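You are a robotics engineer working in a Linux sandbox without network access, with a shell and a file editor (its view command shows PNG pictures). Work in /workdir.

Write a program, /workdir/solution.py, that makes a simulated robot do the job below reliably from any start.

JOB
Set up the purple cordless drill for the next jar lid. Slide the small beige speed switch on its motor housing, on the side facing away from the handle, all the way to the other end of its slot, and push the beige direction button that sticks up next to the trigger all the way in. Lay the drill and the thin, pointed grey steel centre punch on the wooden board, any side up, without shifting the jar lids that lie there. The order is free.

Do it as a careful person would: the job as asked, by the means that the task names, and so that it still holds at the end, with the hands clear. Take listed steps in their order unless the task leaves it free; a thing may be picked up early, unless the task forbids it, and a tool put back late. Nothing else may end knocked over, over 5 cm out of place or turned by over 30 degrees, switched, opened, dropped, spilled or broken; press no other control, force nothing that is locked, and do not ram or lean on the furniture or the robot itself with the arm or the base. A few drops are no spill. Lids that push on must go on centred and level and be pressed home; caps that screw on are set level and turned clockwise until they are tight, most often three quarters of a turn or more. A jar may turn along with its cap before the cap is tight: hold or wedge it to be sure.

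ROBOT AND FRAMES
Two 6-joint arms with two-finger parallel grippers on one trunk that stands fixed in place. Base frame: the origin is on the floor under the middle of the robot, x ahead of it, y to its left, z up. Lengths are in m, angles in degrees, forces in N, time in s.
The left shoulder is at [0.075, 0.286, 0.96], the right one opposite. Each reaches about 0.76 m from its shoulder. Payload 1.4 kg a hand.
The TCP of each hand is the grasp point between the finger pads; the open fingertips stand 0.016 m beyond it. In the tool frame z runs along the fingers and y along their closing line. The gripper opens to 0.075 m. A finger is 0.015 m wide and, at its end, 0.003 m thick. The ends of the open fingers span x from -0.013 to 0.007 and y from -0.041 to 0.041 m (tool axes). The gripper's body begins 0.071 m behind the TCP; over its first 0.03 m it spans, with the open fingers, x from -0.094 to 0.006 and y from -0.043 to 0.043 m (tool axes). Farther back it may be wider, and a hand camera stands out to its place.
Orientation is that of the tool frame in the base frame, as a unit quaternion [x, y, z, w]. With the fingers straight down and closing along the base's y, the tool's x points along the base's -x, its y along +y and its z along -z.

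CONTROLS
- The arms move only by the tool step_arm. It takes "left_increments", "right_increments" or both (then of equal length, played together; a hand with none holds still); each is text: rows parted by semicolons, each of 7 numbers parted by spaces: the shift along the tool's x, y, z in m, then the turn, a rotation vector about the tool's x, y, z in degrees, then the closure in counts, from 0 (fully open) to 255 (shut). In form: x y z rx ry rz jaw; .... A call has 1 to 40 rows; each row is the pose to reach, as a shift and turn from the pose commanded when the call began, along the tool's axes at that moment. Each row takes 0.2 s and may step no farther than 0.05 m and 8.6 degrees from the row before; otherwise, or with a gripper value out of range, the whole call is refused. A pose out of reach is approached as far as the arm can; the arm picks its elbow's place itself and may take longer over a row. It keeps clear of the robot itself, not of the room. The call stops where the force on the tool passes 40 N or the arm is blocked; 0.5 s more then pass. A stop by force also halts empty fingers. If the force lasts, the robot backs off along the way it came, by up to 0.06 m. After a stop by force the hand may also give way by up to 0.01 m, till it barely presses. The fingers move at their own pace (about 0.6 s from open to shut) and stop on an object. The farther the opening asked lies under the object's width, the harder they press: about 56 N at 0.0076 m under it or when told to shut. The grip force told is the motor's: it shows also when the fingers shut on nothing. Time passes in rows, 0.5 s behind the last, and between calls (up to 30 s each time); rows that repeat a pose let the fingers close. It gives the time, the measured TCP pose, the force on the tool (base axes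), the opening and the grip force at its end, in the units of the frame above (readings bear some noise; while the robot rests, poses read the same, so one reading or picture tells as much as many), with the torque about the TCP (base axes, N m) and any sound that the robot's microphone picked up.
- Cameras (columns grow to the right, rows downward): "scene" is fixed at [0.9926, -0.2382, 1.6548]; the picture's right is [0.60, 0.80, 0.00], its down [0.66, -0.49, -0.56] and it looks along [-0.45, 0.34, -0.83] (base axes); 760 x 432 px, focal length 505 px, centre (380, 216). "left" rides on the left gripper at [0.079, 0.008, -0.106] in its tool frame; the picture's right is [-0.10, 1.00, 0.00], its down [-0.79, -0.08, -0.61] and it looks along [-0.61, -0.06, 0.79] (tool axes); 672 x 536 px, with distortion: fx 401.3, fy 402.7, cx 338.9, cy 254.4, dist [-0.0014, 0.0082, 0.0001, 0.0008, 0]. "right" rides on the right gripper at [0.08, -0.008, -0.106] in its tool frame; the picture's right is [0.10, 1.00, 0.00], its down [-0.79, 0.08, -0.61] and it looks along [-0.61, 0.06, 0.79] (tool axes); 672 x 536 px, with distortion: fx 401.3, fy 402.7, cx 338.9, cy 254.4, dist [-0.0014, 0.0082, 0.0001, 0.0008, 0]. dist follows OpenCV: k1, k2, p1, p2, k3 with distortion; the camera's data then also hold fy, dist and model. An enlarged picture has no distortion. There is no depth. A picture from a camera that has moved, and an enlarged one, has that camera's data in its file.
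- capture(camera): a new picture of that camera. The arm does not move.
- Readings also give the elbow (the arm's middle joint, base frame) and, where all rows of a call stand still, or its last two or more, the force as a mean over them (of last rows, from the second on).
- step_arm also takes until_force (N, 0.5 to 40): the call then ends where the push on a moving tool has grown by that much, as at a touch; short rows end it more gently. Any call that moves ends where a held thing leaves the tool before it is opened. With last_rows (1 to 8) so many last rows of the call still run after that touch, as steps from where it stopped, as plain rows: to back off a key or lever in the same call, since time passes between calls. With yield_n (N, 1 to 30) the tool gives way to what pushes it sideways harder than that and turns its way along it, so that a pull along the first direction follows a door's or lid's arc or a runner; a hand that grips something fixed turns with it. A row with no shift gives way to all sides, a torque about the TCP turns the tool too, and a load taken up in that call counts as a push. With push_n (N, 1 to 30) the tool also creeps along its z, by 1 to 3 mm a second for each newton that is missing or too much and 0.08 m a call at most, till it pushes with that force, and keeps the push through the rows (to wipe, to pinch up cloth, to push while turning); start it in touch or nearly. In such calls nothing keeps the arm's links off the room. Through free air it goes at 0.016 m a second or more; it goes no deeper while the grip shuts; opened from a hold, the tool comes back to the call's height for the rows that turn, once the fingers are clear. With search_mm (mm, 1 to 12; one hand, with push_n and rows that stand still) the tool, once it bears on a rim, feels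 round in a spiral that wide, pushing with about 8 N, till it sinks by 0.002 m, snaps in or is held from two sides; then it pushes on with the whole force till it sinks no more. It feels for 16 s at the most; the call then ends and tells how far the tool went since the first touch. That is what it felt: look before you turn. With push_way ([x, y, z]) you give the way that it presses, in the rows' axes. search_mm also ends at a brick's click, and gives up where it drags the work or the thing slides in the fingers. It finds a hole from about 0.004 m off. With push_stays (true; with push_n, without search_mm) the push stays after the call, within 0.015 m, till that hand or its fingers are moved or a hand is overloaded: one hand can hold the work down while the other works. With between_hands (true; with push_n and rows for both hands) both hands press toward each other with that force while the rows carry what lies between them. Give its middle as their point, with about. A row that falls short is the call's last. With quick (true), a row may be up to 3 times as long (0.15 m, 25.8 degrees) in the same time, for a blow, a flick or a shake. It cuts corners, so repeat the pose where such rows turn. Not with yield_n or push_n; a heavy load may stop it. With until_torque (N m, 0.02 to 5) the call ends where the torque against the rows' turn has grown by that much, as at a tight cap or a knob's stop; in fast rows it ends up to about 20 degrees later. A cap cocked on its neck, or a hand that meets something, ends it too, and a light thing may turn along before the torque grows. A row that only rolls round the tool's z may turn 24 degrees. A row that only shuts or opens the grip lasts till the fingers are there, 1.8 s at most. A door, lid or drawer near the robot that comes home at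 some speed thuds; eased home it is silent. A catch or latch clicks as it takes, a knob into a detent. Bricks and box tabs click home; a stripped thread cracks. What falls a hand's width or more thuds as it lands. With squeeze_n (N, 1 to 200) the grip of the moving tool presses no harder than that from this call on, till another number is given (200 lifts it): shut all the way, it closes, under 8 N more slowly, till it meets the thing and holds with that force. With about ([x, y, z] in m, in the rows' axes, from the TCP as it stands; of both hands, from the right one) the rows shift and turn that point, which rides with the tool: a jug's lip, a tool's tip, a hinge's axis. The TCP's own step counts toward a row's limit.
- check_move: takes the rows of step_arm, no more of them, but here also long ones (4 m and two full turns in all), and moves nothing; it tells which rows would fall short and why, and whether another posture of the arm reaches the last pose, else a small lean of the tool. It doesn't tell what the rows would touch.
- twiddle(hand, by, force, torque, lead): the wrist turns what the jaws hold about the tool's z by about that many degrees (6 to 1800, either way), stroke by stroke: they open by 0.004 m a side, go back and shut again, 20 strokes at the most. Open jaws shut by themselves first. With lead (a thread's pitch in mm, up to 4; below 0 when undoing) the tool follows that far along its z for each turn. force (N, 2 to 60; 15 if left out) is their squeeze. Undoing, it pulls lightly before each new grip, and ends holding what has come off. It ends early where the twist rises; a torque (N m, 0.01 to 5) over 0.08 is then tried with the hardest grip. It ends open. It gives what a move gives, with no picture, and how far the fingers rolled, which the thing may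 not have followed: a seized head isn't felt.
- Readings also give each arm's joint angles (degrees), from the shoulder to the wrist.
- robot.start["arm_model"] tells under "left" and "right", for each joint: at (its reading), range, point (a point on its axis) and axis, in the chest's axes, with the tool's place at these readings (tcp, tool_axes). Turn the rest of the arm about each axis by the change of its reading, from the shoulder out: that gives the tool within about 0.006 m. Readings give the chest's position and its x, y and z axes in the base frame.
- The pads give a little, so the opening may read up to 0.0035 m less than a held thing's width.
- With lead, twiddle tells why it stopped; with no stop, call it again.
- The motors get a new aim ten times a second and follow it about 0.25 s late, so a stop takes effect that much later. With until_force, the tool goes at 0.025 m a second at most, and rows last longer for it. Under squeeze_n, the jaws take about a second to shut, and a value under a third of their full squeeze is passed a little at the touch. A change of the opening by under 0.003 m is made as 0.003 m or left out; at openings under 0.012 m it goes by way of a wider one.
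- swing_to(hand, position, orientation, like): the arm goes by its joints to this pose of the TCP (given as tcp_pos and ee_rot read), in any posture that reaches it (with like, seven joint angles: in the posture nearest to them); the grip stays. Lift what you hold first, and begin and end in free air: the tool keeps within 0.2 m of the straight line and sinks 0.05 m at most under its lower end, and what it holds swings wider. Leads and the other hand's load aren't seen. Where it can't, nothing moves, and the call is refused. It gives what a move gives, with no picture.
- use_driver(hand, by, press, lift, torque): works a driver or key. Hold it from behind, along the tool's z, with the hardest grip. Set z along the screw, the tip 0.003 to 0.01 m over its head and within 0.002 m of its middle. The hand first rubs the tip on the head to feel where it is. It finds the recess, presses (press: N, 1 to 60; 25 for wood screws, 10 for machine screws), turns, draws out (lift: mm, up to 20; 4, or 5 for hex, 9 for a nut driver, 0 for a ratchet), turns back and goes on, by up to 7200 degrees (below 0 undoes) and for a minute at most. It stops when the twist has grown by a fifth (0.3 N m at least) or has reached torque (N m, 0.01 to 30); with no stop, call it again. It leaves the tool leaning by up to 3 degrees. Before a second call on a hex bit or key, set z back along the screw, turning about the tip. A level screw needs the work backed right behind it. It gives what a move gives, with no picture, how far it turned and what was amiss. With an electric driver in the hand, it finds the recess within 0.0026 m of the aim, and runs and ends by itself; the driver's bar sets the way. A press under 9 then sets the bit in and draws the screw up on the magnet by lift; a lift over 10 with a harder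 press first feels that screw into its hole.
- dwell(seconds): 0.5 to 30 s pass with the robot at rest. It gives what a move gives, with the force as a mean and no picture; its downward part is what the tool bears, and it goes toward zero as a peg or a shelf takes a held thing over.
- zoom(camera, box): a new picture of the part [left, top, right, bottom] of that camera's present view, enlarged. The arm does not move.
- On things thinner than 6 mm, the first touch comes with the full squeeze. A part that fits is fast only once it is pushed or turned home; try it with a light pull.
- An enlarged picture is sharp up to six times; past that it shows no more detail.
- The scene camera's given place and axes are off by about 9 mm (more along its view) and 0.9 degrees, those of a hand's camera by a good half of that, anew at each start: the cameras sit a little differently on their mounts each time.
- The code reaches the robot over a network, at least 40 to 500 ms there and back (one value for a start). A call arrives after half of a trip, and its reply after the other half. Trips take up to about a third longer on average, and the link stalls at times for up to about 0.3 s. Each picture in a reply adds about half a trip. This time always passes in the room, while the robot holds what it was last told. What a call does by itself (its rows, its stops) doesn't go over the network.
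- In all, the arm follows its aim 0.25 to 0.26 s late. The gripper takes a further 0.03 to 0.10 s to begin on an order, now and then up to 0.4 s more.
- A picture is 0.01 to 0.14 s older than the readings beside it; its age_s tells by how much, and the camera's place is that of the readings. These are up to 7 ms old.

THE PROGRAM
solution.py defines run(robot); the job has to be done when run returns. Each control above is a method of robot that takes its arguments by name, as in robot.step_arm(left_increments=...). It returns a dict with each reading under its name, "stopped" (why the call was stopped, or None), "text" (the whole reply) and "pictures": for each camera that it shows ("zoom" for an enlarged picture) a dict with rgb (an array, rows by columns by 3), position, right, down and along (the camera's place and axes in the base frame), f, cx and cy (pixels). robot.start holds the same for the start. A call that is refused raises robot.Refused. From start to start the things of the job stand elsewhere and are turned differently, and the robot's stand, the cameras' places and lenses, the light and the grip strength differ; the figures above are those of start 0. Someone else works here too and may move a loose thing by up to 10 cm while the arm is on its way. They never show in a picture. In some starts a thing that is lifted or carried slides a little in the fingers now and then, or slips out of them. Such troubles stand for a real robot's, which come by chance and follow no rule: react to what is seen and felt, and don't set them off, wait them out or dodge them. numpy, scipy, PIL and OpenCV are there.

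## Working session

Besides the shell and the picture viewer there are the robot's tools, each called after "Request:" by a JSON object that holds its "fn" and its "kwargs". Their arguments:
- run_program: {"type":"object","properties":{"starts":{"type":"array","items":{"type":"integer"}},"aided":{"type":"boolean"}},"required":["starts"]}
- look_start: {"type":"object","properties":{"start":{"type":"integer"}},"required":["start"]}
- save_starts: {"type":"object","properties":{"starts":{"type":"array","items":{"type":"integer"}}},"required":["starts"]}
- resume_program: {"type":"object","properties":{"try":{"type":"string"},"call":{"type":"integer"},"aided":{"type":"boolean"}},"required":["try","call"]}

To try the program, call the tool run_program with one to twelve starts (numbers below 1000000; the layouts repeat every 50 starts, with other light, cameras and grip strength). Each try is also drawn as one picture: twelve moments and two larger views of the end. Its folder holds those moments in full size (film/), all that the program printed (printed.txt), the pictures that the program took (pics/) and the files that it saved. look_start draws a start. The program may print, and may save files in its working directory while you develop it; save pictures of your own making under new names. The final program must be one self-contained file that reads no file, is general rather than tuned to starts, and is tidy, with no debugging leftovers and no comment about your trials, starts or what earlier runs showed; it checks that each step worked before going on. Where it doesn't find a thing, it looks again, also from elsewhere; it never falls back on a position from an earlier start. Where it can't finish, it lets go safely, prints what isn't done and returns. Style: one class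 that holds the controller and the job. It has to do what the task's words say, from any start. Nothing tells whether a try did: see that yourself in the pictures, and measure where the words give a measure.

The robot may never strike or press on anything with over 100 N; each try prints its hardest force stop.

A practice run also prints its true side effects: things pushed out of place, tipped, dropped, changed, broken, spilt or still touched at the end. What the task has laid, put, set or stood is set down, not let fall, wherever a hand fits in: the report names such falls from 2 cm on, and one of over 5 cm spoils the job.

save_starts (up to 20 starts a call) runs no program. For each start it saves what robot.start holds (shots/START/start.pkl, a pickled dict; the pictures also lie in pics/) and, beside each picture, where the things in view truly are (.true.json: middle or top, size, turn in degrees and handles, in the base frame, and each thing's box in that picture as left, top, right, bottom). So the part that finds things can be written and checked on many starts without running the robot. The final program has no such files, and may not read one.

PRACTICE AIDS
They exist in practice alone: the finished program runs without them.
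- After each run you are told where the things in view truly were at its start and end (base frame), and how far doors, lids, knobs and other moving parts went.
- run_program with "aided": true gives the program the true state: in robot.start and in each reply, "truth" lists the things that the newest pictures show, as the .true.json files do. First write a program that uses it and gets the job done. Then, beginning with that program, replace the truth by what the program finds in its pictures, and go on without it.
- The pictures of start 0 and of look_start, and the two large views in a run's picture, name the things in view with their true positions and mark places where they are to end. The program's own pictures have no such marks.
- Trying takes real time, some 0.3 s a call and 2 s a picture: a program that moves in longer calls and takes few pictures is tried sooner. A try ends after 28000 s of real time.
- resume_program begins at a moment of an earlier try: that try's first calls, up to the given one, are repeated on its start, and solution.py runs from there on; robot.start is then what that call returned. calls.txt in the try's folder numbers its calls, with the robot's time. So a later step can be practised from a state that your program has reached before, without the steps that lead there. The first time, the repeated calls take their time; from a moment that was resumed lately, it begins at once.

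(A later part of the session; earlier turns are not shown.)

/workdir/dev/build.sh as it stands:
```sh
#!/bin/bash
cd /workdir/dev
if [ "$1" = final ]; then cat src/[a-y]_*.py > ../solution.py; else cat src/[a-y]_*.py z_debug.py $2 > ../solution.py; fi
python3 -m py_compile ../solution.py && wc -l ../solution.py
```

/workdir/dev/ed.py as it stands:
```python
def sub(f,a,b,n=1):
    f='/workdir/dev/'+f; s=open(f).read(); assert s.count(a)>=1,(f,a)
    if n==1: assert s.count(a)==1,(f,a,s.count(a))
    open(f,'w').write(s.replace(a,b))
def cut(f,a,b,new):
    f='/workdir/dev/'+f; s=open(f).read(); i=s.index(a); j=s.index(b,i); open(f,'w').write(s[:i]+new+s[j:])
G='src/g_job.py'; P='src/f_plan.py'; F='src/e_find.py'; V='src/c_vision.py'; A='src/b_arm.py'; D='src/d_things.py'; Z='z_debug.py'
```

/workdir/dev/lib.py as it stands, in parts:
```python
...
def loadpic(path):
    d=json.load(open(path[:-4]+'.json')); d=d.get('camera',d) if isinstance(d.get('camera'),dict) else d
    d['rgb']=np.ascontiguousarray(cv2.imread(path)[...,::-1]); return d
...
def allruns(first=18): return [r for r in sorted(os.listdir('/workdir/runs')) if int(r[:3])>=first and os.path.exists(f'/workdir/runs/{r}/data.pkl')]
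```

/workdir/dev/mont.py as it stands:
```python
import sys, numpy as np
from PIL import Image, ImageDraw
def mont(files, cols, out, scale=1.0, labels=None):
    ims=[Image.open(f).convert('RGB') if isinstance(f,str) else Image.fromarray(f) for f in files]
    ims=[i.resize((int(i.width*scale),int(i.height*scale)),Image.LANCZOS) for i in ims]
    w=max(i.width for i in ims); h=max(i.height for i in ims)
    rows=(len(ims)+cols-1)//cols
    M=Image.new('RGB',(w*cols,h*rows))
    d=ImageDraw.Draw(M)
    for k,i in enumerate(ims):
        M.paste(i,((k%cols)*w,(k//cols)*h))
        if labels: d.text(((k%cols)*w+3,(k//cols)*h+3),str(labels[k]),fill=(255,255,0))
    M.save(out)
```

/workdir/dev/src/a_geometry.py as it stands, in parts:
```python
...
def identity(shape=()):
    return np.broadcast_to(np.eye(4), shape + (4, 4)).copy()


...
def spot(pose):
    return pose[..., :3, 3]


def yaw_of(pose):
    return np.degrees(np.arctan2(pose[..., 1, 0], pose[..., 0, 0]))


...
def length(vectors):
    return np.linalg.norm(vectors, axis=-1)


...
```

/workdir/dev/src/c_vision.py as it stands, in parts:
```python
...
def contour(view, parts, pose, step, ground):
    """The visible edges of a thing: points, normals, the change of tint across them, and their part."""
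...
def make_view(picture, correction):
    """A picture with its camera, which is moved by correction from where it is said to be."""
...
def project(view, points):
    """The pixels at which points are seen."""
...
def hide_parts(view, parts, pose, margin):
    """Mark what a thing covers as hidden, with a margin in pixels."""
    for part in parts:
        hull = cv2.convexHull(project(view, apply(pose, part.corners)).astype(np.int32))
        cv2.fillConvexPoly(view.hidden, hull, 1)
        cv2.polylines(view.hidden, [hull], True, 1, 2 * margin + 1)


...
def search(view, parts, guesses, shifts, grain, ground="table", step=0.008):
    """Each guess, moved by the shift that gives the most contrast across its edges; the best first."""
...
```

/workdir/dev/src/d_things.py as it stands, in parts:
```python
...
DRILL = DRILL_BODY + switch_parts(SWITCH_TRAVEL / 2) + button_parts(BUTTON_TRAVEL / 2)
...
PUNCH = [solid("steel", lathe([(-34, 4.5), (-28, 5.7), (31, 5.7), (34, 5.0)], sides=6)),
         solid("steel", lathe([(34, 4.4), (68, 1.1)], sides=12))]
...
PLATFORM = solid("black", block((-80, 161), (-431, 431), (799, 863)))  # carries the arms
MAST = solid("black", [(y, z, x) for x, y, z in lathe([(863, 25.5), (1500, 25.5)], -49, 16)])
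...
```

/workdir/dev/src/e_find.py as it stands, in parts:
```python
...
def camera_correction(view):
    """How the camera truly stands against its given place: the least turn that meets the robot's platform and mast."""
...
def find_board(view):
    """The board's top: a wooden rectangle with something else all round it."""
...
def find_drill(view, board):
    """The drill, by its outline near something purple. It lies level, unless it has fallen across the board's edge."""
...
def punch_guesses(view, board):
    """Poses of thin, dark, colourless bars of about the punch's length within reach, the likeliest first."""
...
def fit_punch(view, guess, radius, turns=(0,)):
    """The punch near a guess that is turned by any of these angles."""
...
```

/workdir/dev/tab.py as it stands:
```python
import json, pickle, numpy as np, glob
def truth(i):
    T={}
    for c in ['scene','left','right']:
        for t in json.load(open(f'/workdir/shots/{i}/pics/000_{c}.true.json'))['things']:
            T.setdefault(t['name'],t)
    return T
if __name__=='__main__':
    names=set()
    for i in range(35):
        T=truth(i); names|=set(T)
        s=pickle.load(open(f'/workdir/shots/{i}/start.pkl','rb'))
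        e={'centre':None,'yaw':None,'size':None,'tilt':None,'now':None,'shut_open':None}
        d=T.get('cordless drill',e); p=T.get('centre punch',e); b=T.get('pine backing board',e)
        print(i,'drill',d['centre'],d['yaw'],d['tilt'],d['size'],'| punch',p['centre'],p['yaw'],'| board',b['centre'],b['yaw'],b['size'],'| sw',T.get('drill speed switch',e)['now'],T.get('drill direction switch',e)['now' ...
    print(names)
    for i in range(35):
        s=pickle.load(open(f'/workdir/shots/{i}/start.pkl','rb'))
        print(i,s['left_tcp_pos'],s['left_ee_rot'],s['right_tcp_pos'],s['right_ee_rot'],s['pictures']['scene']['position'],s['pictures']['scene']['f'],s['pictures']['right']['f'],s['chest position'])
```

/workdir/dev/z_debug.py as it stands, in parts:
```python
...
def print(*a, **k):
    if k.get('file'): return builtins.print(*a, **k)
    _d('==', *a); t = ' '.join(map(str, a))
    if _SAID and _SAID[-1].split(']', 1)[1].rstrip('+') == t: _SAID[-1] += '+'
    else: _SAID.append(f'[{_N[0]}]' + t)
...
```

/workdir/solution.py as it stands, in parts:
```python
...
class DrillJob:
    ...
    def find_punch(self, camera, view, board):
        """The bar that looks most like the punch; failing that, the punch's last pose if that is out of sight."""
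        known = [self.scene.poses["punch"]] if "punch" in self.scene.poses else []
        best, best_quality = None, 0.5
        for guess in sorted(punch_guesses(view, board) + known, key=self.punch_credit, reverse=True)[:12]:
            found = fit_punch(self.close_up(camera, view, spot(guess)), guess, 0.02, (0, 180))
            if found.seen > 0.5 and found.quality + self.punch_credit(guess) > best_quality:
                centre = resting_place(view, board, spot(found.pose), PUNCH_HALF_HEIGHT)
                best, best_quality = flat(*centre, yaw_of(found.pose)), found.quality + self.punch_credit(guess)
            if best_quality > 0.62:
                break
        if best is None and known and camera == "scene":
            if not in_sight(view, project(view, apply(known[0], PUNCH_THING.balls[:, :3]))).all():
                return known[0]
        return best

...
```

View /workdir/view/c.png

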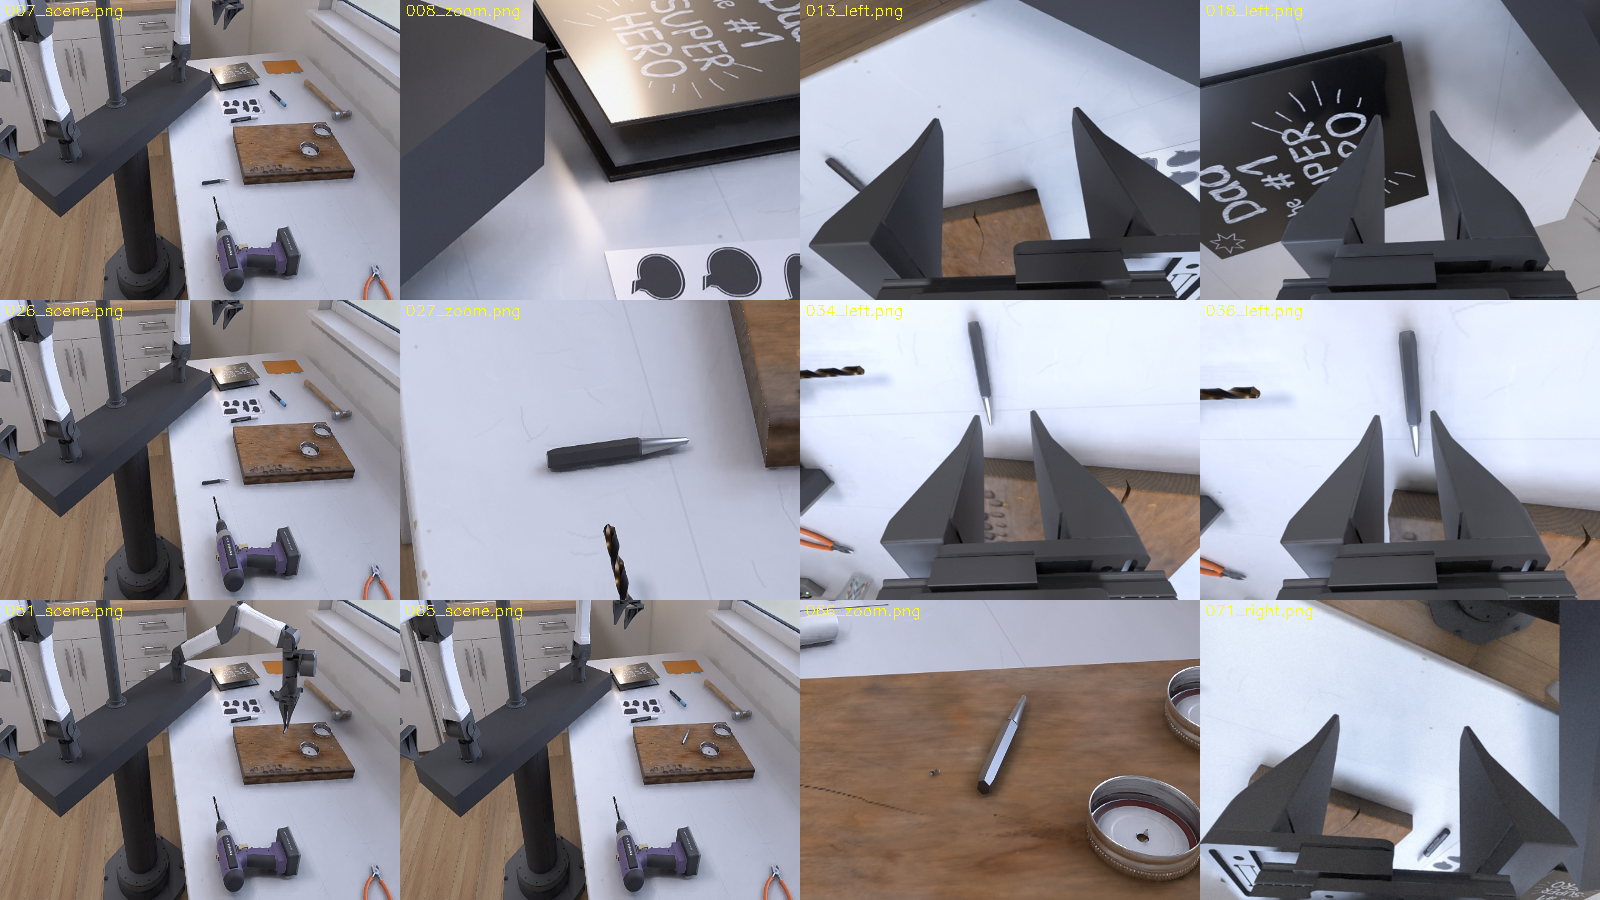

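```bash
cd /workdir/dev; cat > t87.py <<'E'
from lib import *
d='/workdir/runs/039_start531735/pics/'
C=camera_correction(make_view(loadpic(d+'006_scene.png'),identity()))
v=make_view(loadpic(d+'007_scene.png'),C); hide_parts(v,[PLATFORM,MAST],identity(),3); b=find_board(v); dr=find_drill(v,b); hide_parts(v,DRILL,dr,2)
G=punch_guesses(v,b); print([(spot(g)[:2].round(2).tolist(),round(yaw_of(g))) for g in G[:6]])
for z in ('008_zoom.png','027_zoom.png'):
    zv=make_view(loadpic(d+z),C); hide_parts(zv,[PLATFORM,MAST],identity(),3)
    g=min(G,key=lambda g:length(project(zv,spot(g))-zv.centre*0-np.array(zv.rgb.shape[1::-1])/2)); f=fit_punch(zv,g,.02,(0,180)); print(z,spot(f.pose).round(3),round(yaw_of(f.pose)),round(f.quality,2),f.seen)
    im=(255*(zv.rgb/255.)**.6).astype(np.uint8)
    for u in project(zv,contour(zv,PUNCH,f.pose,.001,'table')[0]): cv2.circle(im,tuple(u.round().astype(int).tolist()),0,(0,255,0),-1)
    if z[:3]=='008': cv2.imwrite('../view/c.png',im[...,::-1])
# logged zoom qualities, true and false
T=[];Fa=[]
for run in allruns(30):
    if not os.path.exists(f'/workdir/runs/{run}/detail.txt'): continue
    P=None
    for l in open(f'/workdir/runs/{run}/detail.txt'):
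        m=re.search(r'P=\(\[(.*?)\], (.*?),',l)
        if 'capture' in l: P=np.array(eval(m[1]))/1000 if m else None
        if 'punch?' in l and P is not None:
            p=np.array([float(x) for x in l.split('[')[1].strip(']\n').split()])/1000
            (T if length((p-P)[:2])<.045 else Fa).append((float(l.split()[2]),P[2]>.78))
T=np.array(T);Fa=np.array(Fa)
print('table',np.percentile(T[T[:,1]==0,0],[0,5,25,50]),'board',np.percentile(T[T[:,1]==1,0],[0,5,25,50]),len(Fa),np.sort(Fa[:,0])[-8:])
E
python3 t87.py
```

```text
[([0.15, 0.52], 142), ([0.46, -0.01], 45), ([0.28, 0.65], 53), ([0.23, 0.59], 53), ([0.33, 0.47], 120), ([0.42, 0.64], 150)]
008_zoom.png [0.13  0.538 0.765] 140 0.71 1.0
027_zoom.png [ 0.452 -0.014  0.765] 41 0.92 1.0
table [0.53  0.627 0.742 0.8  ] board [-0.05   0.304  0.72   0.78 ] 240 [0.59 0.66 0.67 0.71 0.72 0.72 0.77 0.85]
```

View /workdir/view/c.png

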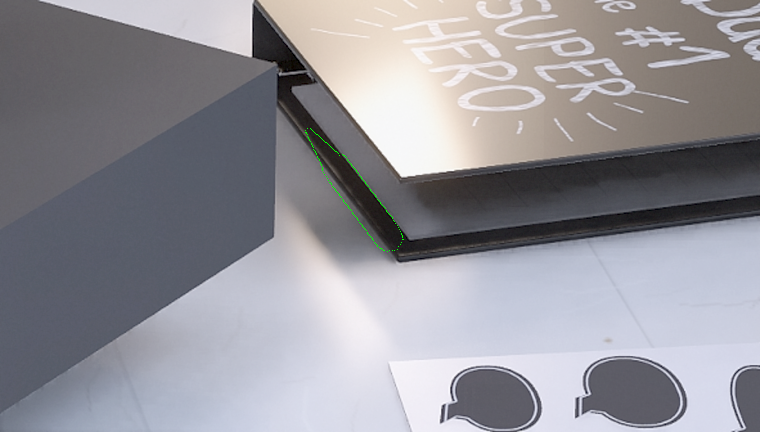

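```bash
cd /workdir/dev; cat > /tmp/e3.py <<'E'
from ed import *
sub(G,"if best_quality > 0.62:","if best_quality > 0.78:")
E
PYTHONPATH=. python3 /tmp/e3.py; ./build.sh final; cp ../solution.py bak/final_b.py; md5sum ../solution.py
```

```text
1804 ../solution.py
997c8f8d39cc6430469ed25dbbe2e7d3  ../solution.py
```

Request:
{"fn": "run_program", "kwargs": {"starts": [888279,269328,954746,268811,69369,41312,838121,419243,540655,914892,819733,572856], "aided": false}}

```text
start 888279: the program ran to its end; ended at 348 s after 208 calls; force stops 0; side effects: none; picture: runs/045_start888279/film.png
truly, at the start (base frame, m): drill speed switch middle [0.598, -0.213, 0.793], slid to 0.0 (shut 0.0, open 0.009); drill direction switch middle [0.647, -0.176, 0.797], slid to 0.004 (shut -0.004, open 0.004); cordless drill middle [0.672, -0.16, 0.793], turned 135.0 degrees; backing board top [0.566, 0.269, 0.793], turned -45.0 degrees; centre punch middle [0.44, 0.136, 0.765], turned 157.0 degrees; pine backing board middle [0.602, 0.234, 0.776], turned -45.0 degrees; drill chuck middle [0.56, -0.134, 0.793], turned to -0.0 degrees (shut 0.0, open 360.0); chalk marker middle [0.354, 0.398, 0.768], turned -41.0 degrees; drill trigger middle [0.648, -0.151, 0.793], slid to -0.0 (shut 0.0, open 0.007); screw band middle [0.619, 0.159, 0.801], turned 16.0 degrees; drilled jar lid middle [0.619, 0.159, 0.796], turned 16.0 degrees; tall chalkboard sticker middle [0.269, 0.425, 0.761], turned -49.0 degrees; marker cap middle [0.387, 0.437, 0.768], turned -41.0 degrees; oval chalkboard sticker middle [0.221, 0.461, 0.761], turned -49.0 degrees
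truly, at the end (base frame, m): drill speed switch middle [0.593, 0.401, 0.826], slid to 0.009 (shut 0.0, open 0.009); drill direction switch middle [0.559, 0.351, 0.822], slid to -0.004 (shut -0.004, open 0.004); cordless drill middle [0.537, 0.33, 0.826], turned -35.0 degrees; backing board top [0.566, 0.269, 0.793], turned -45.0 degrees; centre punch middle [0.608, 0.247, 0.798], turned -161.0 degrees; pine backing board middle [0.602, 0.234, 0.776], turned -45.0 degrees; binder cover middle [0.14, 0.68, 0.792], turned to -0.0 degrees (shut 0.0, open 100.0); oval chalkboard sticker middle [0.221, 0.461, 0.761], turned -49.0 degrees; oval chalkboard sticker middle [0.257, 0.493, 0.761], turned -49.0 degrees; punched card page middle [0.145, 0.676, 0.764], turned -39.0 degrees; ring binder middle [0.141, 0.679, 0.774], turned -39.0 degrees; sticker card middle [0.297, 0.488, 0.76], turned -49.0 degrees; tall chalkboard sticker middle [0.269, 0.425, 0.761], turned -49.0 degrees; long chalkboard sticker middle [0.312, 0.5, 0.761], turned -49.0 degrees; square chalkboard sticker middle [0.324, 0.551, 0.761], turned -49.0 degrees; oval chalkboard sticker middle [0.362, 0.506, 0.761], turned -49.0 degrees
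truly, parts that move: drill speed switch slides from 0 (shut) to 9 (open) mm: 0 at the start, 0 to 9 on the way, 9 at the end; drill direction switch slides from -4 (shut) to 4 (open) mm: 4 at the start, -4 to 4 on the way, -4 at the end; drill chuck turns from 0 (shut) to 360 (open) degrees: -0 at the start, -0 to -0 on the way, -0 at the end; drill trigger slides from 0 (shut) to 7 (open) mm: -0 at the start, -0 to -0 on the way, -0 at the end; binder cover turns from 0 (shut) to 100 (open) degrees: -0 at the start, -0 to -0 on the way, -0 at the end
The job is done.

start 269328: the program ran to its end; ended at 330 s after 205 calls; force stops 0; side effects: none; picture: runs/045_start269328/film.png
truly, at the start (base frame, m): drill speed switch middle [0.598, -0.284, 0.793], slid to 0.0 (shut 0.0, open 0.009); drill direction switch middle [0.647, -0.247, 0.797], slid to 0.004 (shut -0.004, open 0.004); cordless drill middle [0.672, -0.231, 0.793], turned 135.0 degrees; backing board top [0.585, 0.251, 0.793], turned -138.0 degrees; centre punch middle [0.316, 0.016, 0.765], turned -44.0 degrees; pine backing board middle [0.548, 0.217, 0.776], turned -138.0 degrees; screw band middle [0.474, 0.065, 0.801], turned -63.0 degrees; pilot-holed jar lid middle [0.474, 0.065, 0.796], turned -63.0 degrees; screw band middle [0.472, 0.203, 0.801], turned -77.0 degrees; drilled jar lid middle [0.472, 0.203, 0.796], turned -77.0 degrees; chalk marker middle [0.354, 0.327, 0.768], turned -41.0 degrees; tall chalkboard sticker middle [0.269, 0.354, 0.761], turned -49.0 degrees; marker cap middle [0.387, 0.366, 0.768], turned -41.0 degrees; drill chuck middle [0.56, -0.205, 0.793], turned to -0.0 degrees (shut 0.0, open 360.0); sticker card middle [0.297,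 0.417, 0.76], turned -49.0 degrees
truly, at the end (base frame, m): drill direction switch middle [0.666, 0.281, 0.822], slid to -0.004 (shut -0.004, open 0.004); cordless drill middle [0.643, 0.299, 0.826], turned -117.0 degrees; backing board top [0.585, 0.251, 0.793], turned -138.0 degrees; centre punch middle [0.54, 0.244, 0.798], turned -39.0 degrees; pine backing board middle [0.548, 0.217, 0.776], turned -138.0 degrees; binder cover middle [0.141, 0.609, 0.792], turned to -0.0 degrees (shut 0.0, open 100.0); punched card page middle [0.145, 0.605, 0.764], turned -39.0 degrees; ring binder middle [0.141, 0.608, 0.774], turned -39.0 degrees; oval chalkboard sticker middle [0.257, 0.422, 0.761], turned -49.0 degrees; oval chalkboard sticker middle [0.221, 0.39, 0.761], turned -49.0 degrees; square chalkboard sticker middle [0.324, 0.48, 0.761], turned -49.0 degrees; sticker card middle [0.297, 0.417, 0.76], turned -49.0 degrees; long chalkboard sticker middle [0.312, 0.429, 0.761], turned -49.0 degrees; tall chalkboard sticker middle [0.269, 0.354, 0.761], turned -49.0 degrees; oval chalkboard sticker middle [0.362, 0.435, 0.761], turned -49.0 degrees; chalk marker middle [0.414, 0.57, 0.768], turned -122.0 degrees
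truly, parts that move: drill speed switch slides from 0 (shut) to 9 (open) mm: 0 at the start, 0 to 9 on the way, 9 at the end; drill direction switch slides from -4 (shut) to 4 (open) mm: 4 at the start, -4 to 4 on the way, -4 at the end; drill chuck turns from 0 (shut) to 360 (open) degrees: -0 at the start, -0.1 to -0 on the way, -0.1 at the end; binder cover turns from 0 (shut) to 100 (open) degrees: -0 at the start, -0 to -0 on the way, -0 at the end; drill trigger slides from 0 (shut) to 7 (open) mm: -0 at the start, -0 to -0 on the way, -0 at the end
The job is done.

start 954746: the program ran to its end; ended at 331 s after 217 calls; force stops 0; side effects: none; picture: runs/045_start954746/film.png
truly, at the start (base frame, m): drill speed switch middle [0.527, -0.214, 0.793], slid to 0.0 (shut 0.0, open 0.009); drill direction switch middle [0.576, -0.176, 0.797], slid to 0.004 (shut -0.004, open 0.004); cordless drill middle [0.601, -0.16, 0.793], turned 135.0 degrees; backing board top [0.499, 0.191, 0.793], turned 17.0 degrees; centre punch middle [0.318, -0.026, 0.765], turned -68.0 degrees; pine backing board middle [0.546, 0.207, 0.776], turned 17.0 degrees; drill chuck middle [0.489, -0.134, 0.793], turned to -0.0 degrees (shut 0.0, open 360.0); drill trigger middle [0.577, -0.151, 0.793], slid to -0.0 (shut 0.0, open 0.007); chalk marker middle [0.283, 0.398, 0.768], turned -41.0 degrees; screw band middle [0.621, 0.186, 0.801], turned 78.0 degrees; drilled jar lid middle [0.621, 0.186, 0.796], turned 78.0 degrees; battery pack middle [0.674, -0.096, 0.793], turned 135.0 degrees
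truly, at the end (base frame, m): drill speed switch middle [0.395, 0.082, 0.826], slid to 0.009 (shut 0.0, open 0.009); cordless drill middle [0.376, 0.171, 0.826], turned -165.0 degrees; backing board top [0.499, 0.191, 0.793], turned 17.0 degrees; centre punch middle [0.531, 0.195, 0.798], turned 92.0 degrees; pine backing board middle [0.546, 0.207, 0.776], turned 17.0 degrees; oval chalkboard sticker middle [0.187, 0.492, 0.761], turned -49.0 degrees; oval chalkboard sticker middle [0.151, 0.461, 0.761], turned -49.0 degrees; sticker card middle [0.226, 0.488, 0.76], turned -49.0 degrees; binder cover middle [0.07, 0.679, 0.792], turned to -0.0 degrees (shut 0.0, open 100.0); long chalkboard sticker middle [0.241, 0.5, 0.761], turned -49.0 degrees; square chalkboard sticker middle [0.254, 0.551, 0.761], turned -49.0 degrees; tall chalkboard sticker middle [0.198, 0.425, 0.761], turned -49.0 degrees; punched card page middle [0.074, 0.676, 0.764], turned -39.0 degrees; oval chalkboard sticker middle [0.292, 0.506, 0.761], turned -49.0 degrees; ring binder middle [0.071, 0.679, 0.774], turned -39.0 degrees; chalk marker middle [0.283, 0.398, 0.768], turned -41.0 degrees
truly, parts that move: drill speed switch slides from 0 (shut) to 9 (open) mm: 0 at the start, 0 to 9 on the way, 9 at the end; drill direction switch slides from -4 (shut) to 4 (open) mm: 4 at the start, -4 to 4 on the way, -4 at the end; drill chuck turns from 0 (shut) to 360 (open) degrees: -0 at the start, -0.1 to -0 on the way, -0.1 at the end; drill trigger slides from 0 (shut) to 7 (open) mm: -0 at the start, -0 to -0 on the way, -0 at the end; binder cover turns from 0 (shut) to 100 (open) degrees: -0 at the start, -0 to -0 on the way, -0 at the end; clippers handle turns from 0 (shut) to 20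 (open) degrees: 20 at the start, 20 to 20 on the way, 20 at the end
The job is done.

start 268811: the program ran to its end; ended at 333 s after 188 calls; force stops 0; side effects: none; picture: runs/045_start268811/film.png
truly, at the start (base frame, m): drill speed switch middle [0.527, -0.214, 0.793], slid to 0.0 (shut 0.0, open 0.009); drill direction switch middle [0.576, -0.176, 0.797], slid to 0.004 (shut -0.004, open 0.004); cordless drill middle [0.601, -0.16, 0.793], turned 135.0 degrees; backing board top [0.546, 0.243, 0.793], turned -128.0 degrees; centre punch middle [0.241, 0.111, 0.765], turned 128.0 degrees; pine backing board middle [0.516, 0.203, 0.776], turned -128.0 degrees; screw band middle [0.444, 0.177, 0.801], turned -67.0 degrees; drilled jar lid middle [0.444, 0.177, 0.796], turned -67.0 degrees; screw band middle [0.469, 0.041, 0.801], turned -53.0 degrees; pilot-holed jar lid middle [0.469, 0.041, 0.796], turned -53.0 degrees; drill chuck middle [0.489, -0.134, 0.793], turned to -0.0 degrees (shut 0.0, open 360.0); drill trigger middle [0.577, -0.151, 0.793], slid to -0.0 (shut 0.0, open 0.007); battery pack middle [0.674, -0.096, 0.793], turned 135.0 degrees
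truly, at the end (base frame, m): drill direction switch middle [0.601, 0.283, 0.822], slid to -0.004 (shut -0.004, open 0.004); cordless drill middle [0.573, 0.293, 0.826], turned -99.0 degrees; backing board top [0.546, 0.243, 0.793], turned -128.0 degrees; centre punch middle [0.532, 0.199, 0.798], turned -89.0 degrees; pine backing board middle [0.516, 0.203, 0.776], turned -128.0 degrees
truly, parts that move: drill speed switch slides from 0 (shut) to 9 (open) mm: 0 at the start, 0 to 9 on the way, 9 at the end; drill direction switch slides from -4 (shut) to 4 (open) mm: 4 at the start, -4 to 4 on the way, -4 at the end; drill chuck turns from 0 (shut) to 360 (open) degrees: -0 at the start, -0.1 to -0 on the way, -0.1 at the end; drill trigger slides from 0 (shut) to 7 (open) mm: -0 at the start, -0 to -0 on the way, -0 at the end; clippers handle turns from 0 (shut) to 20 (open) degrees: 20 at the start, 20 to 20 on the way, 20 at the end; binder cover turns from 0 (shut) to 100 (open) degrees: -0 at the start, -0 to -0 on the way, -0 at the end
The job is done.

start 69369: the program ran to its end; ended at 323 s after 177 calls; force stops 0; side effects: none; picture: runs/045_start69369/film.png
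truly, at the start (base frame, m): drill speed switch middle [0.222, -0.524, 0.793], slid to 0.0 (shut 0.0, open 0.009); drill direction switch middle [0.283, -0.532, 0.797], slid to 0.004 (shut -0.004, open 0.004); cordless drill middle [0.312, -0.538, 0.793], turned 90.0 degrees; backing board top [0.59, -0.172, 0.793], turned -106.0 degrees; centre punch middle [0.201, -0.058, 0.765], turned 92.0 degrees; pine backing board middle [0.577, -0.22, 0.776], turned -106.0 degrees; drill chuck middle [0.251, -0.441, 0.793], turned to -0.0 degrees (shut 0.0, open 360.0); drill trigger middle [0.301, -0.515, 0.793], slid to -0.0 (shut 0.0, open 0.007); battery pack middle [0.409, -0.544, 0.793], turned 90.0 degrees; screw band middle [0.52, -0.272, 0.801], turned -44.0 degrees; drilled jar lid middle [0.52, -0.272, 0.796], turned -44.0 degrees; chalk marker middle [0.482, 0.081, 0.768], turned -86.0 degrees; screw band middle [0.595, -0.388, 0.801], turned -30.0 degrees; pilot-holed jar lid middle [0.595, -0.388, 0.796], turned -30.0 degrees; tall chalkboard sticker middle [0.441, 0.16, 0.761], turned -94.0 degrees; marker cap middle [0.532, 0.085, 0.768], turned -86.0 degrees
truly, at the end (base frame, m): drill speed switch middle [0.693, -0.099, 0.826], slid to 0.009 (shut 0.0, open 0.009); cordless drill middle [0.604, -0.112, 0.826], turned -79.0 degrees; backing board top [0.59, -0.172, 0.793], turned -106.0 degrees; centre punch middle [0.609, -0.226, 0.798], turned -73.0 degrees; pine backing board middle [0.577, -0.22, 0.776], turned -106.0 degrees
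truly, parts that move: drill speed switch slides from 0 (shut) to 9 (open) mm: 0 at the start, 0 to 9 on the way, 9 at the end; drill direction switch slides from -4 (shut) to 4 (open) mm: 4 at the start, -4 to 4 on the way, -4 at the end; drill chuck turns from 0 (shut) to 360 (open) degrees: -0 at the start, -0 to -0 on the way, -0 at the end; drill trigger slides from 0 (shut) to 7 (open) mm: -0 at the start, -0 to -0 on the way, -0 at the end; clippers handle turns from 0 (shut) to 20 (open) degrees: 20 at the start, 20 to 20 on the way, 20 at the end; binder cover turns from 0 (shut) to 100 (open) degrees: -0 at the start, -0 to -0 on the way, -0 at the end; binder rings turns from 0 (shut) to 35 (open) degrees: -0 at the start, -0 to -0 on the way, -0 at the end; binder spine turns from 0 (shut) to 88 (open) degrees: -0 at the start, -0 to -0 on the way, -0 at the end
The job is done.

start 41312: the program ran to its end; ended at 315 s after 160 calls; force stops 0; side effects: none; picture: runs/045_start41312/film.png
truly, at the start (base frame, m): cordless drill middle [0.637, -0.124, 0.793], turned 135.0 degrees; backing board top [0.645, 0.358, 0.793], turned -45.0 degrees; centre punch middle [0.435, 0.065, 0.765], turned 27.0 degrees; pine backing board middle [0.681, 0.323, 0.776], turned -45.0 degrees; chalk marker middle [0.318, 0.434, 0.768], turned -41.0 degrees; drill chuck middle [0.525, -0.098, 0.793], turned to -0.0 degrees (shut 0.0, open 360.0)
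truly, at the end (base frame, m): drill direction switch middle [0.646, 0.444, 0.822], slid to -0.004 (shut -0.004, open 0.004); cordless drill middle [0.621, 0.427, 0.826], turned -44.0 degrees; backing board top [0.645, 0.358, 0.793], turned -45.0 degrees; centre punch middle [0.661, 0.338, 0.798], turned 19.0 degrees; pine backing board middle [0.681, 0.323, 0.776], turned -45.0 degrees
truly, parts that move: drill chuck turns from 0 (shut) to 360 (open) degrees: -0 at the start, -0.1 to -0 on the way, -0.1 at the end; drill trigger slides from 0 (shut) to 7 (open) mm: -0 at the start, -0 to -0 on the way, -0 at the end; clippers handle turns from 0 (shut) to 20 (open) degrees: 20 at the start, 20 to 20 on the way, 20 at the end; binder cover turns from 0 (shut) to 100 (open) degrees: -0 at the start, -0 to -0 on the way, -0 at the end; drill speed switch slides from 0 (shut) to 9 (open) mm: 0 at the start, 0 to 9 on the way, 9 at the end; drill direction switch slides from -4 (shut) to 4 (open) mm: 4 at the start, -4 to 4 on the way, -4 at the end
The job is done.

start 838121: the program ran to its end; ended at 304 s after 165 calls; force stops 0; side effects: none; picture: runs/045_start838121/film.png
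truly, at the start (base frame, m): drill speed switch middle [0.527, -0.214, 0.793], slid to 0.0 (shut 0.0, open 0.009); cordless drill middle [0.601, -0.16, 0.793], turned 135.0 degrees; backing board top [0.556, 0.19, 0.793], turned 125.0 degrees; centre punch middle [0.318, 0.082, 0.765], turned 137.0 degrees; pine backing board middle [0.526, 0.23, 0.776], turned 125.0 degrees; screw band middle [0.386, 0.324, 0.801], turned -160.0 degrees; pilot-holed jar lid middle [0.386, 0.324, 0.796], turned -160.0 degrees; drill chuck middle [0.489, -0.134, 0.793], turned to -0.0 degrees (shut 0.0, open 360.0); chalk marker middle [0.283, 0.398, 0.768], turned -41.0 degrees; screw band middle [0.523, 0.307, 0.801], turned -174.0 degrees; drilled jar lid middle [0.523, 0.307, 0.796], turned -174.0 degrees; tall chalkboard sticker middle [0.198, 0.425, 0.761], turned -49.0 degrees; marker cap middle [0.316, 0.437, 0.768], turned -41.0 degrees; drill trigger middle [0.577, -0.151, 0.793], slid to -0.0 (shut 0.0, open 0.007); oval chalkboard sticker middle [0.151, 0.461, 0.761], turned -49.0 degrees
truly, at the end (base frame, m): cordless drill middle [0.607, 0.161, 0.826], turned -66.0 degrees; centre punch middle [0.458, 0.24, 0.798], turned 180.0 degrees; pine backing board middle [0.526, 0.23, 0.776], turned 125.0 degrees; oval chalkboard sticker middle [0.187, 0.492, 0.761], turned -49.0 degrees; oval chalkboard sticker middle [0.151, 0.461, 0.761], turned -49.0 degrees; sticker card middle [0.226, 0.488, 0.76], turned -49.0 degrees; long chalkboard sticker middle [0.241, 0.5, 0.761], turned -49.0 degrees; tall chalkboard sticker middle [0.198, 0.425, 0.761], turned -49.0 degrees; square chalkboard sticker middle [0.254, 0.551, 0.761], turned -49.0 degrees; oval chalkboard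 sticker middle [0.292, 0.506, 0.761], turned -49.0 degrees; binder cover middle [0.07, 0.679, 0.792], turned to -0.0 degrees (shut 0.0, open 100.0); chalk marker middle [0.283, 0.398, 0.768], turned -41.0 degrees; marker cap middle [0.316, 0.437, 0.768], turned -41.0 degrees; punched card page middle [0.074, 0.676, 0.764], turned -39.0 degrees; ring binder middle [0.071, 0.679, 0.774], turned -39.0 degrees; chalk marker middle [0.344, 0.641, 0.768], turned -122.0 degrees
truly, parts that move: drill speed switch slides from 0 (shut) to 9 (open) mm: 0 at the start, 0 to 9 on the way, 9 at the end; drill chuck turns from 0 (shut) to 360 (open) degrees: -0 at the start, -0.2 to -0 on the way, -0.2 at the end; drill trigger slides from 0 (shut) to 7 (open) mm: -0 at the start, -0 to -0 on the way, -0 at the end; binder cover turns from 0 (shut) to 100 (open) degrees: -0 at the start, -0 to -0 on the way, -0 at the end; drill direction switch slides from -4 (shut) to 4 (open) mm: 4 at the start, -4 to 4 on the way, -4 at the end; clippers handle turns from 0 (shut) to 20 (open) degrees: 20 at the start, 20 to 20 on the way, 20 at the end
The job is done.

start 419243: the program ran to its end; ended at 319 s after 177 calls; force stops 0; side effects: none; picture: runs/045_start419243/film.png
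truly, at the start (base frame, m): drill speed switch middle [0.563, -0.249, 0.793], slid to 0.0 (shut 0.0, open 0.009); drill direction switch middle [0.612, -0.211, 0.797], slid to 0.004 (shut -0.004, open 0.004); cordless drill middle [0.637, -0.195, 0.793], turned 135.0 degrees; backing board top [0.576, 0.189, 0.793], turned 76.0 degrees; centre punch middle [0.238, 0.155, 0.765], turned -22.0 degrees; pine backing board middle [0.588, 0.238, 0.776], turned 76.0 degrees; chalk marker middle [0.318, 0.363, 0.768], turned -41.0 degrees; tall chalkboard sticker middle [0.234, 0.39, 0.761], turned -49.0 degrees; marker cap middle [0.351, 0.401, 0.768], turned -41.0 degrees; oval chalkboard sticker middle [0.186, 0.426, 0.761], turned -49.0 degrees; drill chuck middle [0.525, -0.169, 0.793], turned to -0.0 degrees (shut 0.0, open 360.0); sticker card middle [0.261, 0.453, 0.76], turned -49.0 degrees; oval chalkboard sticker middle [0.222, 0.457, 0.761], turned -49.0 degrees; long chalkboard sticker middle [0.276, 0.464, 0.761], turned -49.0 degrees; oval chalkboard sticker middle [0.327, 0.47, 0.761], turned -49.0 degrees
truly, at the end (base frame, m): drill speed switch middle [0.678, 0.12, 0.826], slid to 0.009 (shut 0.0, open 0.009); cordless drill middle [0.588, 0.133, 0.826], turned -96.0 degrees; centre punch middle [0.549, 0.267, 0.798], turned 106.0 degrees; pine backing board middle [0.588, 0.238, 0.776], turned 76.0 degrees; oval chalkboard sticker middle [0.222, 0.457, 0.761], turned -49.0 degrees; oval chalkboard sticker middle [0.186, 0.426, 0.761], turned -49.0 degrees; binder cover middle [0.105, 0.644, 0.792], turned to -0.0 degrees (shut 0.0, open 100.0); sticker card middle [0.261, 0.453, 0.76], turned -49.0 degrees; long chalkboard sticker middle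 [0.276, 0.464, 0.761], turned -49.0 degrees; square chalkboard sticker middle [0.289, 0.516, 0.761], turned -49.0 degrees; tall chalkboard sticker middle [0.234, 0.39, 0.761], turned -49.0 degrees; punched card page middle [0.109, 0.641, 0.764], turned -39.0 degrees; ring binder middle [0.106, 0.644, 0.774], turned -39.0 degrees; oval chalkboard sticker middle [0.327, 0.47, 0.761], turned -49.0 degrees; chalk marker middle [0.318, 0.363, 0.768], turned -41.0 degrees; marker cap middle [0.351, 0.401, 0.768], turned -41.0 degrees
truly, parts that move: drill speed switch slides from 0 (shut) to 9 (open) mm: 0 at the start, 0 to 9 on the way, 9 at the end; drill direction switch slides from -4 (shut) to 4 (open) mm: 4 at the start, -4 to 4 on the way, -4 at the end; drill chuck turns from 0 (shut) to 360 (open) degrees: -0 at the start, -0.2 to -0 on the way, -0.2 at the end; binder cover turns from 0 (shut) to 100 (open) degrees: -0 at the start, -0 to -0 on the way, -0 at the end; drill trigger slides from 0 (shut) to 7 (open) mm: -0 at the start, -0 to -0 on the way, -0 at the end; clippers handle turns from 0 (shut) to 20 (open) degrees: 20 at the start, 20 to 20 on the way, 20 at the end
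The job is done.

start 540655: the program ran to its end; ended at 346 s after 184 calls; force stops 0; side effects: none; picture: runs/045_start540655/film.png
truly, at the start (base frame, m): drill speed switch middle [0.563, -0.249, 0.793], slid to 0.0 (shut 0.0, open 0.009); drill direction switch middle [0.611, -0.212, 0.797], slid to 0.004 (shut -0.004, open 0.004); cordless drill middle [0.637, -0.195, 0.793], turned 135.0 degrees; backing board top [0.651, 0.273, 0.793], turned -62.0 degrees; centre punch middle [0.319, 0.139, 0.765], turned 141.0 degrees; pine backing board middle [0.675, 0.229, 0.776], turned -62.0 degrees; chalk marker middle [0.318, 0.363, 0.768], turned -41.0 degrees; marker cap middle [0.352, 0.401, 0.768], turned -41.0 degrees; tall chalkboard sticker middle [0.234, 0.39, 0.761], turned -49.0 degrees; oval chalkboard sticker middle [0.186, 0.426, 0.761], turned -49.0 degrees; sticker card middle [0.262, 0.453, 0.76], turned -49.0 degrees; screw band middle [0.669, 0.152, 0.801], turned -1.0 degrees; drilled jar lid middle [0.669, 0.152, 0.796], turned -1.0 degrees; drill chuck middle [0.525, -0.169, 0.793], turned to -0.0 degrees (shut 0.0, open 360.0); long chalkboard sticker middle [0.276, 0.464, 0.761], turned -49.0 degrees; oval chalkboard sticker middle [0.222, 0.457, 0.761], turned -49.0 degrees
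truly, at the end (base frame, m): drill speed switch middle [0.688, 0.381, 0.826], slid to 0.009 (shut 0.0, open 0.009); drill direction switch middle [0.64, 0.343, 0.822], slid to -0.004 (shut -0.004, open 0.004); cordless drill middle [0.613, 0.33, 0.826], turned -52.0 degrees; backing board top [0.651, 0.273, 0.793], turned -62.0 degrees; centre punch middle [0.619, 0.211, 0.798], turned 65.0 degrees; pine backing board middle [0.675, 0.229, 0.776], turned -62.0 degrees; binder cover middle [0.105, 0.644, 0.792], turned to -0.0 degrees (shut 0.0, open 100.0); punched card page middle [0.11, 0.641, 0.764], turned -39.0 degrees; oval chalkboard sticker middle [0.222, 0.457, 0.761], turned -49.0 degrees; oval chalkboard sticker middle [0.186, 0.426, 0.761], turned -49.0 degrees; ring binder middle [0.106, 0.643, 0.774], turned -39.0 degrees; sticker card middle [0.262, 0.453, 0.76], turned -49.0 degrees; square chalkboard sticker middle [0.289, 0.516, 0.761], turned -49.0 degrees; long chalkboard sticker middle [0.276, 0.464, 0.761], turned -49.0 degrees; tall chalkboard sticker middle [0.234, 0.39, 0.761], turned -49.0 degrees; oval chalkboard sticker middle [0.327, 0.47, 0.761], turned -49.0 degrees
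truly, parts that move: drill speed switch slides from 0 (shut) to 9 (open) mm: 0 at the start, 0 to 9 on the way, 9 at the end; drill direction switch slides from -4 (shut) to 4 (open) mm: 4 at the start, -4 to 4 on the way, -4 at the end; drill chuck turns from 0 (shut) to 360 (open) degrees: -0 at the start, -0.1 to -0 on the way, -0.1 at the end; binder cover turns from 0 (shut) to 100 (open) degrees: -0 at the start, -0 to -0 on the way, -0 at the end; drill trigger slides from 0 (shut) to 7 (open) mm: -0 at the start, -0 to -0 on the way, -0 at the end; clippers handle turns from 0 (shut) to 20 (open) degrees: 20 at the start, 20 to 20 on the way, 20 at the end
The job is done.

start 914892: the program ran to its end; ended at 291 s after 176 calls; force stops 0; side effects: none; picture: runs/045_start914892/film.png
truly, at the start (base frame, m): cordless drill middle [0.637, -0.195, 0.793], turned 135.0 degrees; backing board top [0.558, 0.224, 0.793], turned 58.0 degrees; centre punch middle [0.269, 0.089, 0.765], turned -130.0 degrees; pine backing board middle [0.584, 0.267, 0.776], turned 58.0 degrees; chalk marker middle [0.318, 0.363, 0.768], turned -41.0 degrees; tall chalkboard sticker middle [0.234, 0.39, 0.761], turned -49.0 degrees; marker cap middle [0.352, 0.401, 0.768], turned -41.0 degrees; drill chuck middle [0.525, -0.169, 0.793], turned to -0.0 degrees (shut 0.0, open 360.0); oval chalkboard sticker middle [0.186, 0.426, 0.761], turned -49.0 degrees; sticker card middle [0.262, 0.453, 0.76], turned -49.0 degrees; oval chalkboard sticker middle [0.222, 0.457, 0.761], turned -49.0 degrees; long chalkboard sticker middle [0.276, 0.464, 0.761], turned -49.0 degrees
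truly, at the end (base frame, m): drill speed switch middle [0.614, 0.134, 0.826], slid to 0.009 (shut 0.0, open 0.009); cordless drill middle [0.564, 0.21, 0.826], turned -144.0 degrees; centre punch middle [0.461, 0.19, 0.798], turned 128.0 degrees; pine backing board middle [0.584, 0.267, 0.776], turned 58.0 degrees; binder cover middle [0.105, 0.644, 0.792], turned to -0.0 degrees (shut 0.0, open 100.0); oval chalkboard sticker middle [0.222, 0.457, 0.761], turned -49.0 degrees; oval chalkboard sticker middle [0.186, 0.426, 0.761], turned -49.0 degrees; punched card page middle [0.11, 0.641, 0.764], turned -39.0 degrees; sticker card middle [0.262, 0.453, 0.76], turned -49.0 degrees; long chalkboard sticker middle [0.276, 0.464, 0.761], turned -49.0 degrees; square chalkboard sticker middle [0.289, 0.516, 0.761], turned -49.0 degrees; ring binder middle [0.106, 0.643, 0.774], turned -39.0 degrees; tall chalkboard sticker middle [0.234, 0.39, 0.761], turned -49.0 degrees; oval chalkboard sticker middle [0.327, 0.47, 0.761], turned -49.0 degrees; chalk marker middle [0.318, 0.363, 0.768], turned -41.0 degrees; marker cap middle [0.352, 0.401, 0.768], turned -41.0 degrees
truly, parts that move: drill chuck turns from 0 (shut) to 360 (open) degrees: -0 at the start, -0.1 to 0.1 on the way, -0.1 at the end; binder cover turns from 0 (shut) to 100 (open) degrees: -0 at the start, -0 to -0 on the way, -0 at the end; drill trigger slides from 0 (shut) to 7 (open) mm: -0 at the start, -0 to -0 on the way, -0 at the end; drill direction switch slides from -4 (shut) to 4 (open) mm: 4 at the start, -4 to 4 on the way, -4 at the end; clippers handle turns from 0 (shut) to 20 (open) degrees: 20 at the start, 20 to 20 on the way, 20 at the end; drill speed switch slides from 0 (shut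) to 9 (open) mm: -0 at the start, -0 to 9 on the way, 9 at the end; binder spine turns from 0 (shut) to 88 (open) degrees: -0 at the start, -0 to -0 on the way, -0 at the end
The job is done.

start 819733: the program ran to its end; ended at 323 s after 216 calls; force stops 0; side effects: none; picture: runs/045_start819733/film.png
truly, at the start (base frame, m): cordless drill middle [0.601, -0.16, 0.793], turned 135.0 degrees; backing board top [0.536, 0.293, 0.793], turned -97.0 degrees; centre punch middle [0.265, 0.051, 0.765], turned 49.0 degrees; pine backing board middle [0.531, 0.243, 0.776], turned -97.0 degrees; screw band middle [0.483, 0.183, 0.801], turned -36.0 degrees; drilled jar lid middle [0.483, 0.183, 0.796], turned -36.0 degrees; drill chuck middle [0.489, -0.134, 0.793], turned to -0.0 degrees (shut 0.0, open 360.0); screw band middle [0.574, 0.079, 0.801], turned -22.0 degrees; pilot-holed jar lid middle [0.574, 0.079, 0.796], turned -22.0 degrees; chalk marker middle [0.283, 0.398, 0.768], turned -41.0 degrees; drill trigger middle [0.577, -0.151, 0.793], slid to -0.0 (shut 0.0, open 0.007); tall chalkboard sticker middle [0.198, 0.425, 0.761], turned -49.0 degrees; marker cap middle [0.316, 0.437, 0.768], turned -41.0 degrees
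truly, at the end (base frame, m): drill speed switch middle [0.643, 0.351, 0.826], slid to 0.009 (shut 0.0, open 0.009); cordless drill middle [0.552, 0.349, 0.826], turned -86.0 degrees; backing board top [0.536, 0.293, 0.793], turned -97.0 degrees; centre punch middle [0.474, 0.253, 0.798], turned 30.0 degrees; pine backing board middle [0.531, 0.243, 0.776], turned -97.0 degrees; oval chalkboard sticker middle [0.186, 0.492, 0.761], turned -49.0 degrees; oval chalkboard sticker middle [0.15, 0.461, 0.761], turned -49.0 degrees; sticker card middle [0.226, 0.488, 0.76], turned -49.0 degrees; long chalkboard sticker middle [0.241, 0.5, 0.761], turned -49.0 degrees; binder cover middle [0.07, 0.679, 0.792], turned to -0.0 degrees (shut 0.0, open 100.0); square chalkboard sticker middle [0.253, 0.551, 0.761], turned -49.0 degrees; tall chalkboard sticker middle [0.198, 0.425, 0.761], turned -49.0 degrees; oval chalkboard sticker middle [0.292, 0.506, 0.761], turned -49.0 degrees; punched card page middle [0.074, 0.676, 0.764], turned -39.0 degrees; ring binder middle [0.07, 0.679, 0.774], turned -39.0 degrees; chalk marker middle [0.283, 0.398, 0.768], turned -41.0 degrees
truly, parts that move: drill chuck turns from 0 (shut) to 360 (open) degrees: -0 at the start, -0.1 to -0 on the way, -0.1 at the end; drill trigger slides from 0 (shut) to 7 (open) mm: -0 at the start, -0 to -0 on the way, -0 at the end; binder cover turns from 0 (shut) to 100 (open) degrees: -0 at the start, -0 to -0 on the way, -0 at the end; drill speed switch slides from 0 (shut) to 9 (open) mm: 0 at the start, 0 to 9 on the way, 9 at the end; drill direction switch slides from -4 (shut) to 4 (open) mm: 4 at the start, -4 to 4 on the way, -4 at the end
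The job is done.

start 572856: the program ran to its end; ended at 316 s after 189 calls; force stops 0; side effects: none; picture: runs/045_start572856/film.png
truly, at the start (base frame, m): drill speed switch middle [0.598, -0.284, 0.793], slid to 0.0 (shut 0.0, open 0.009); drill direction switch middle [0.647, -0.247, 0.797], slid to 0.004 (shut -0.004, open 0.004); cordless drill middle [0.672, -0.231, 0.793], turned 135.0 degrees; backing board top [0.536, 0.144, 0.793], turned 58.0 degrees; centre punch middle [0.291, 0.044, 0.765], turned -161.0 degrees; pine backing board middle [0.562, 0.186, 0.776], turned 58.0 degrees; chalk marker middle [0.354, 0.327, 0.768], turned -41.0 degrees; tall chalkboard sticker middle [0.269, 0.354, 0.761], turned -49.0 degrees; marker cap middle [0.387, 0.366, 0.768], turned -41.0 degrees; drill chuck middle [0.56, -0.205, 0.793], turned to -0.0 degrees (shut 0.0, open 360.0); oval chalkboard sticker middle [0.221, 0.39, 0.761], turned -49.0 degrees; screw band middle [0.631, 0.22, 0.801], turned 119.0 degrees; drilled jar lid middle [0.631, 0.22, 0.796], turned 119.0 degrees; sticker card middle [0.297, 0.417, 0.76], turned -49.0 degrees; oval chalkboard sticker middle [0.257, 0.422, 0.761], turned -49.0 degrees
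truly, at the end (base frame, m): drill speed switch middle [0.455, 0.01, 0.826], slid to 0.009 (shut 0.0, open 0.009); cordless drill middle [0.449, 0.1, 0.826], turned -173.0 degrees; backing board top [0.536, 0.144, 0.793], turned 58.0 degrees; centre punch middle [0.535, 0.212, 0.798], turned -87.0 degrees; pine backing board middle [0.562, 0.186, 0.776], turned 58.0 degrees; binder cover middle [0.141, 0.609, 0.792], turned to -0.0 degrees (shut 0.0, open 100.0); punched card page middle [0.145, 0.605, 0.764], turned -39.0 degrees; ring binder middle [0.141, 0.608, 0.774], turned -39.0 degrees; oval chalkboard sticker middle [0.221, 0.39, 0.761], turned -49.0 degrees; oval chalkboard sticker middle [0.257, 0.422, 0.761], turned -49.0 degrees; sticker card middle [0.297, 0.417, 0.76], turned -49.0 degrees; square chalkboard sticker middle [0.324, 0.48, 0.761], turned -49.0 degrees; long chalkboard sticker middle [0.312, 0.429, 0.761], turned -49.0 degrees; tall chalkboard sticker middle [0.269, 0.354, 0.761], turned -49.0 degrees; oval chalkboard sticker middle [0.362, 0.435, 0.761], turned -49.0 degrees; chalk marker middle [0.414, 0.57, 0.768], turned -122.0 degrees
truly, parts that move: drill speed switch slides from 0 (shut) to 9 (open) mm: 0 at the start, 0 to 9 on the way, 9 at the end; drill direction switch slides from -4 (shut) to 4 (open) mm: 4 at the start, -4 to 4 on the way, -4 at the end; drill chuck turns from 0 (shut) to 360 (open) degrees: -0 at the start, -0 to -0 on the way, -0 at the end; binder cover turns from 0 (shut) to 100 (open) degrees: -0 at the start, -0 to -0 on the way, -0 at the end; binder rings turns from 0 (shut) to 35 (open) degrees: -0 at the start, -0 to -0 on the way, -0 at the end; binder spine turns from 0 (shut) to 88 (open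) degrees: -0 at the start, -0 to -0 on the way, -0 at the end; drill trigger slides from 0 (shut) to 7 (open) mm: -0 at the start, -0 to -0 on the way, -0 at the end
The job is done.
```

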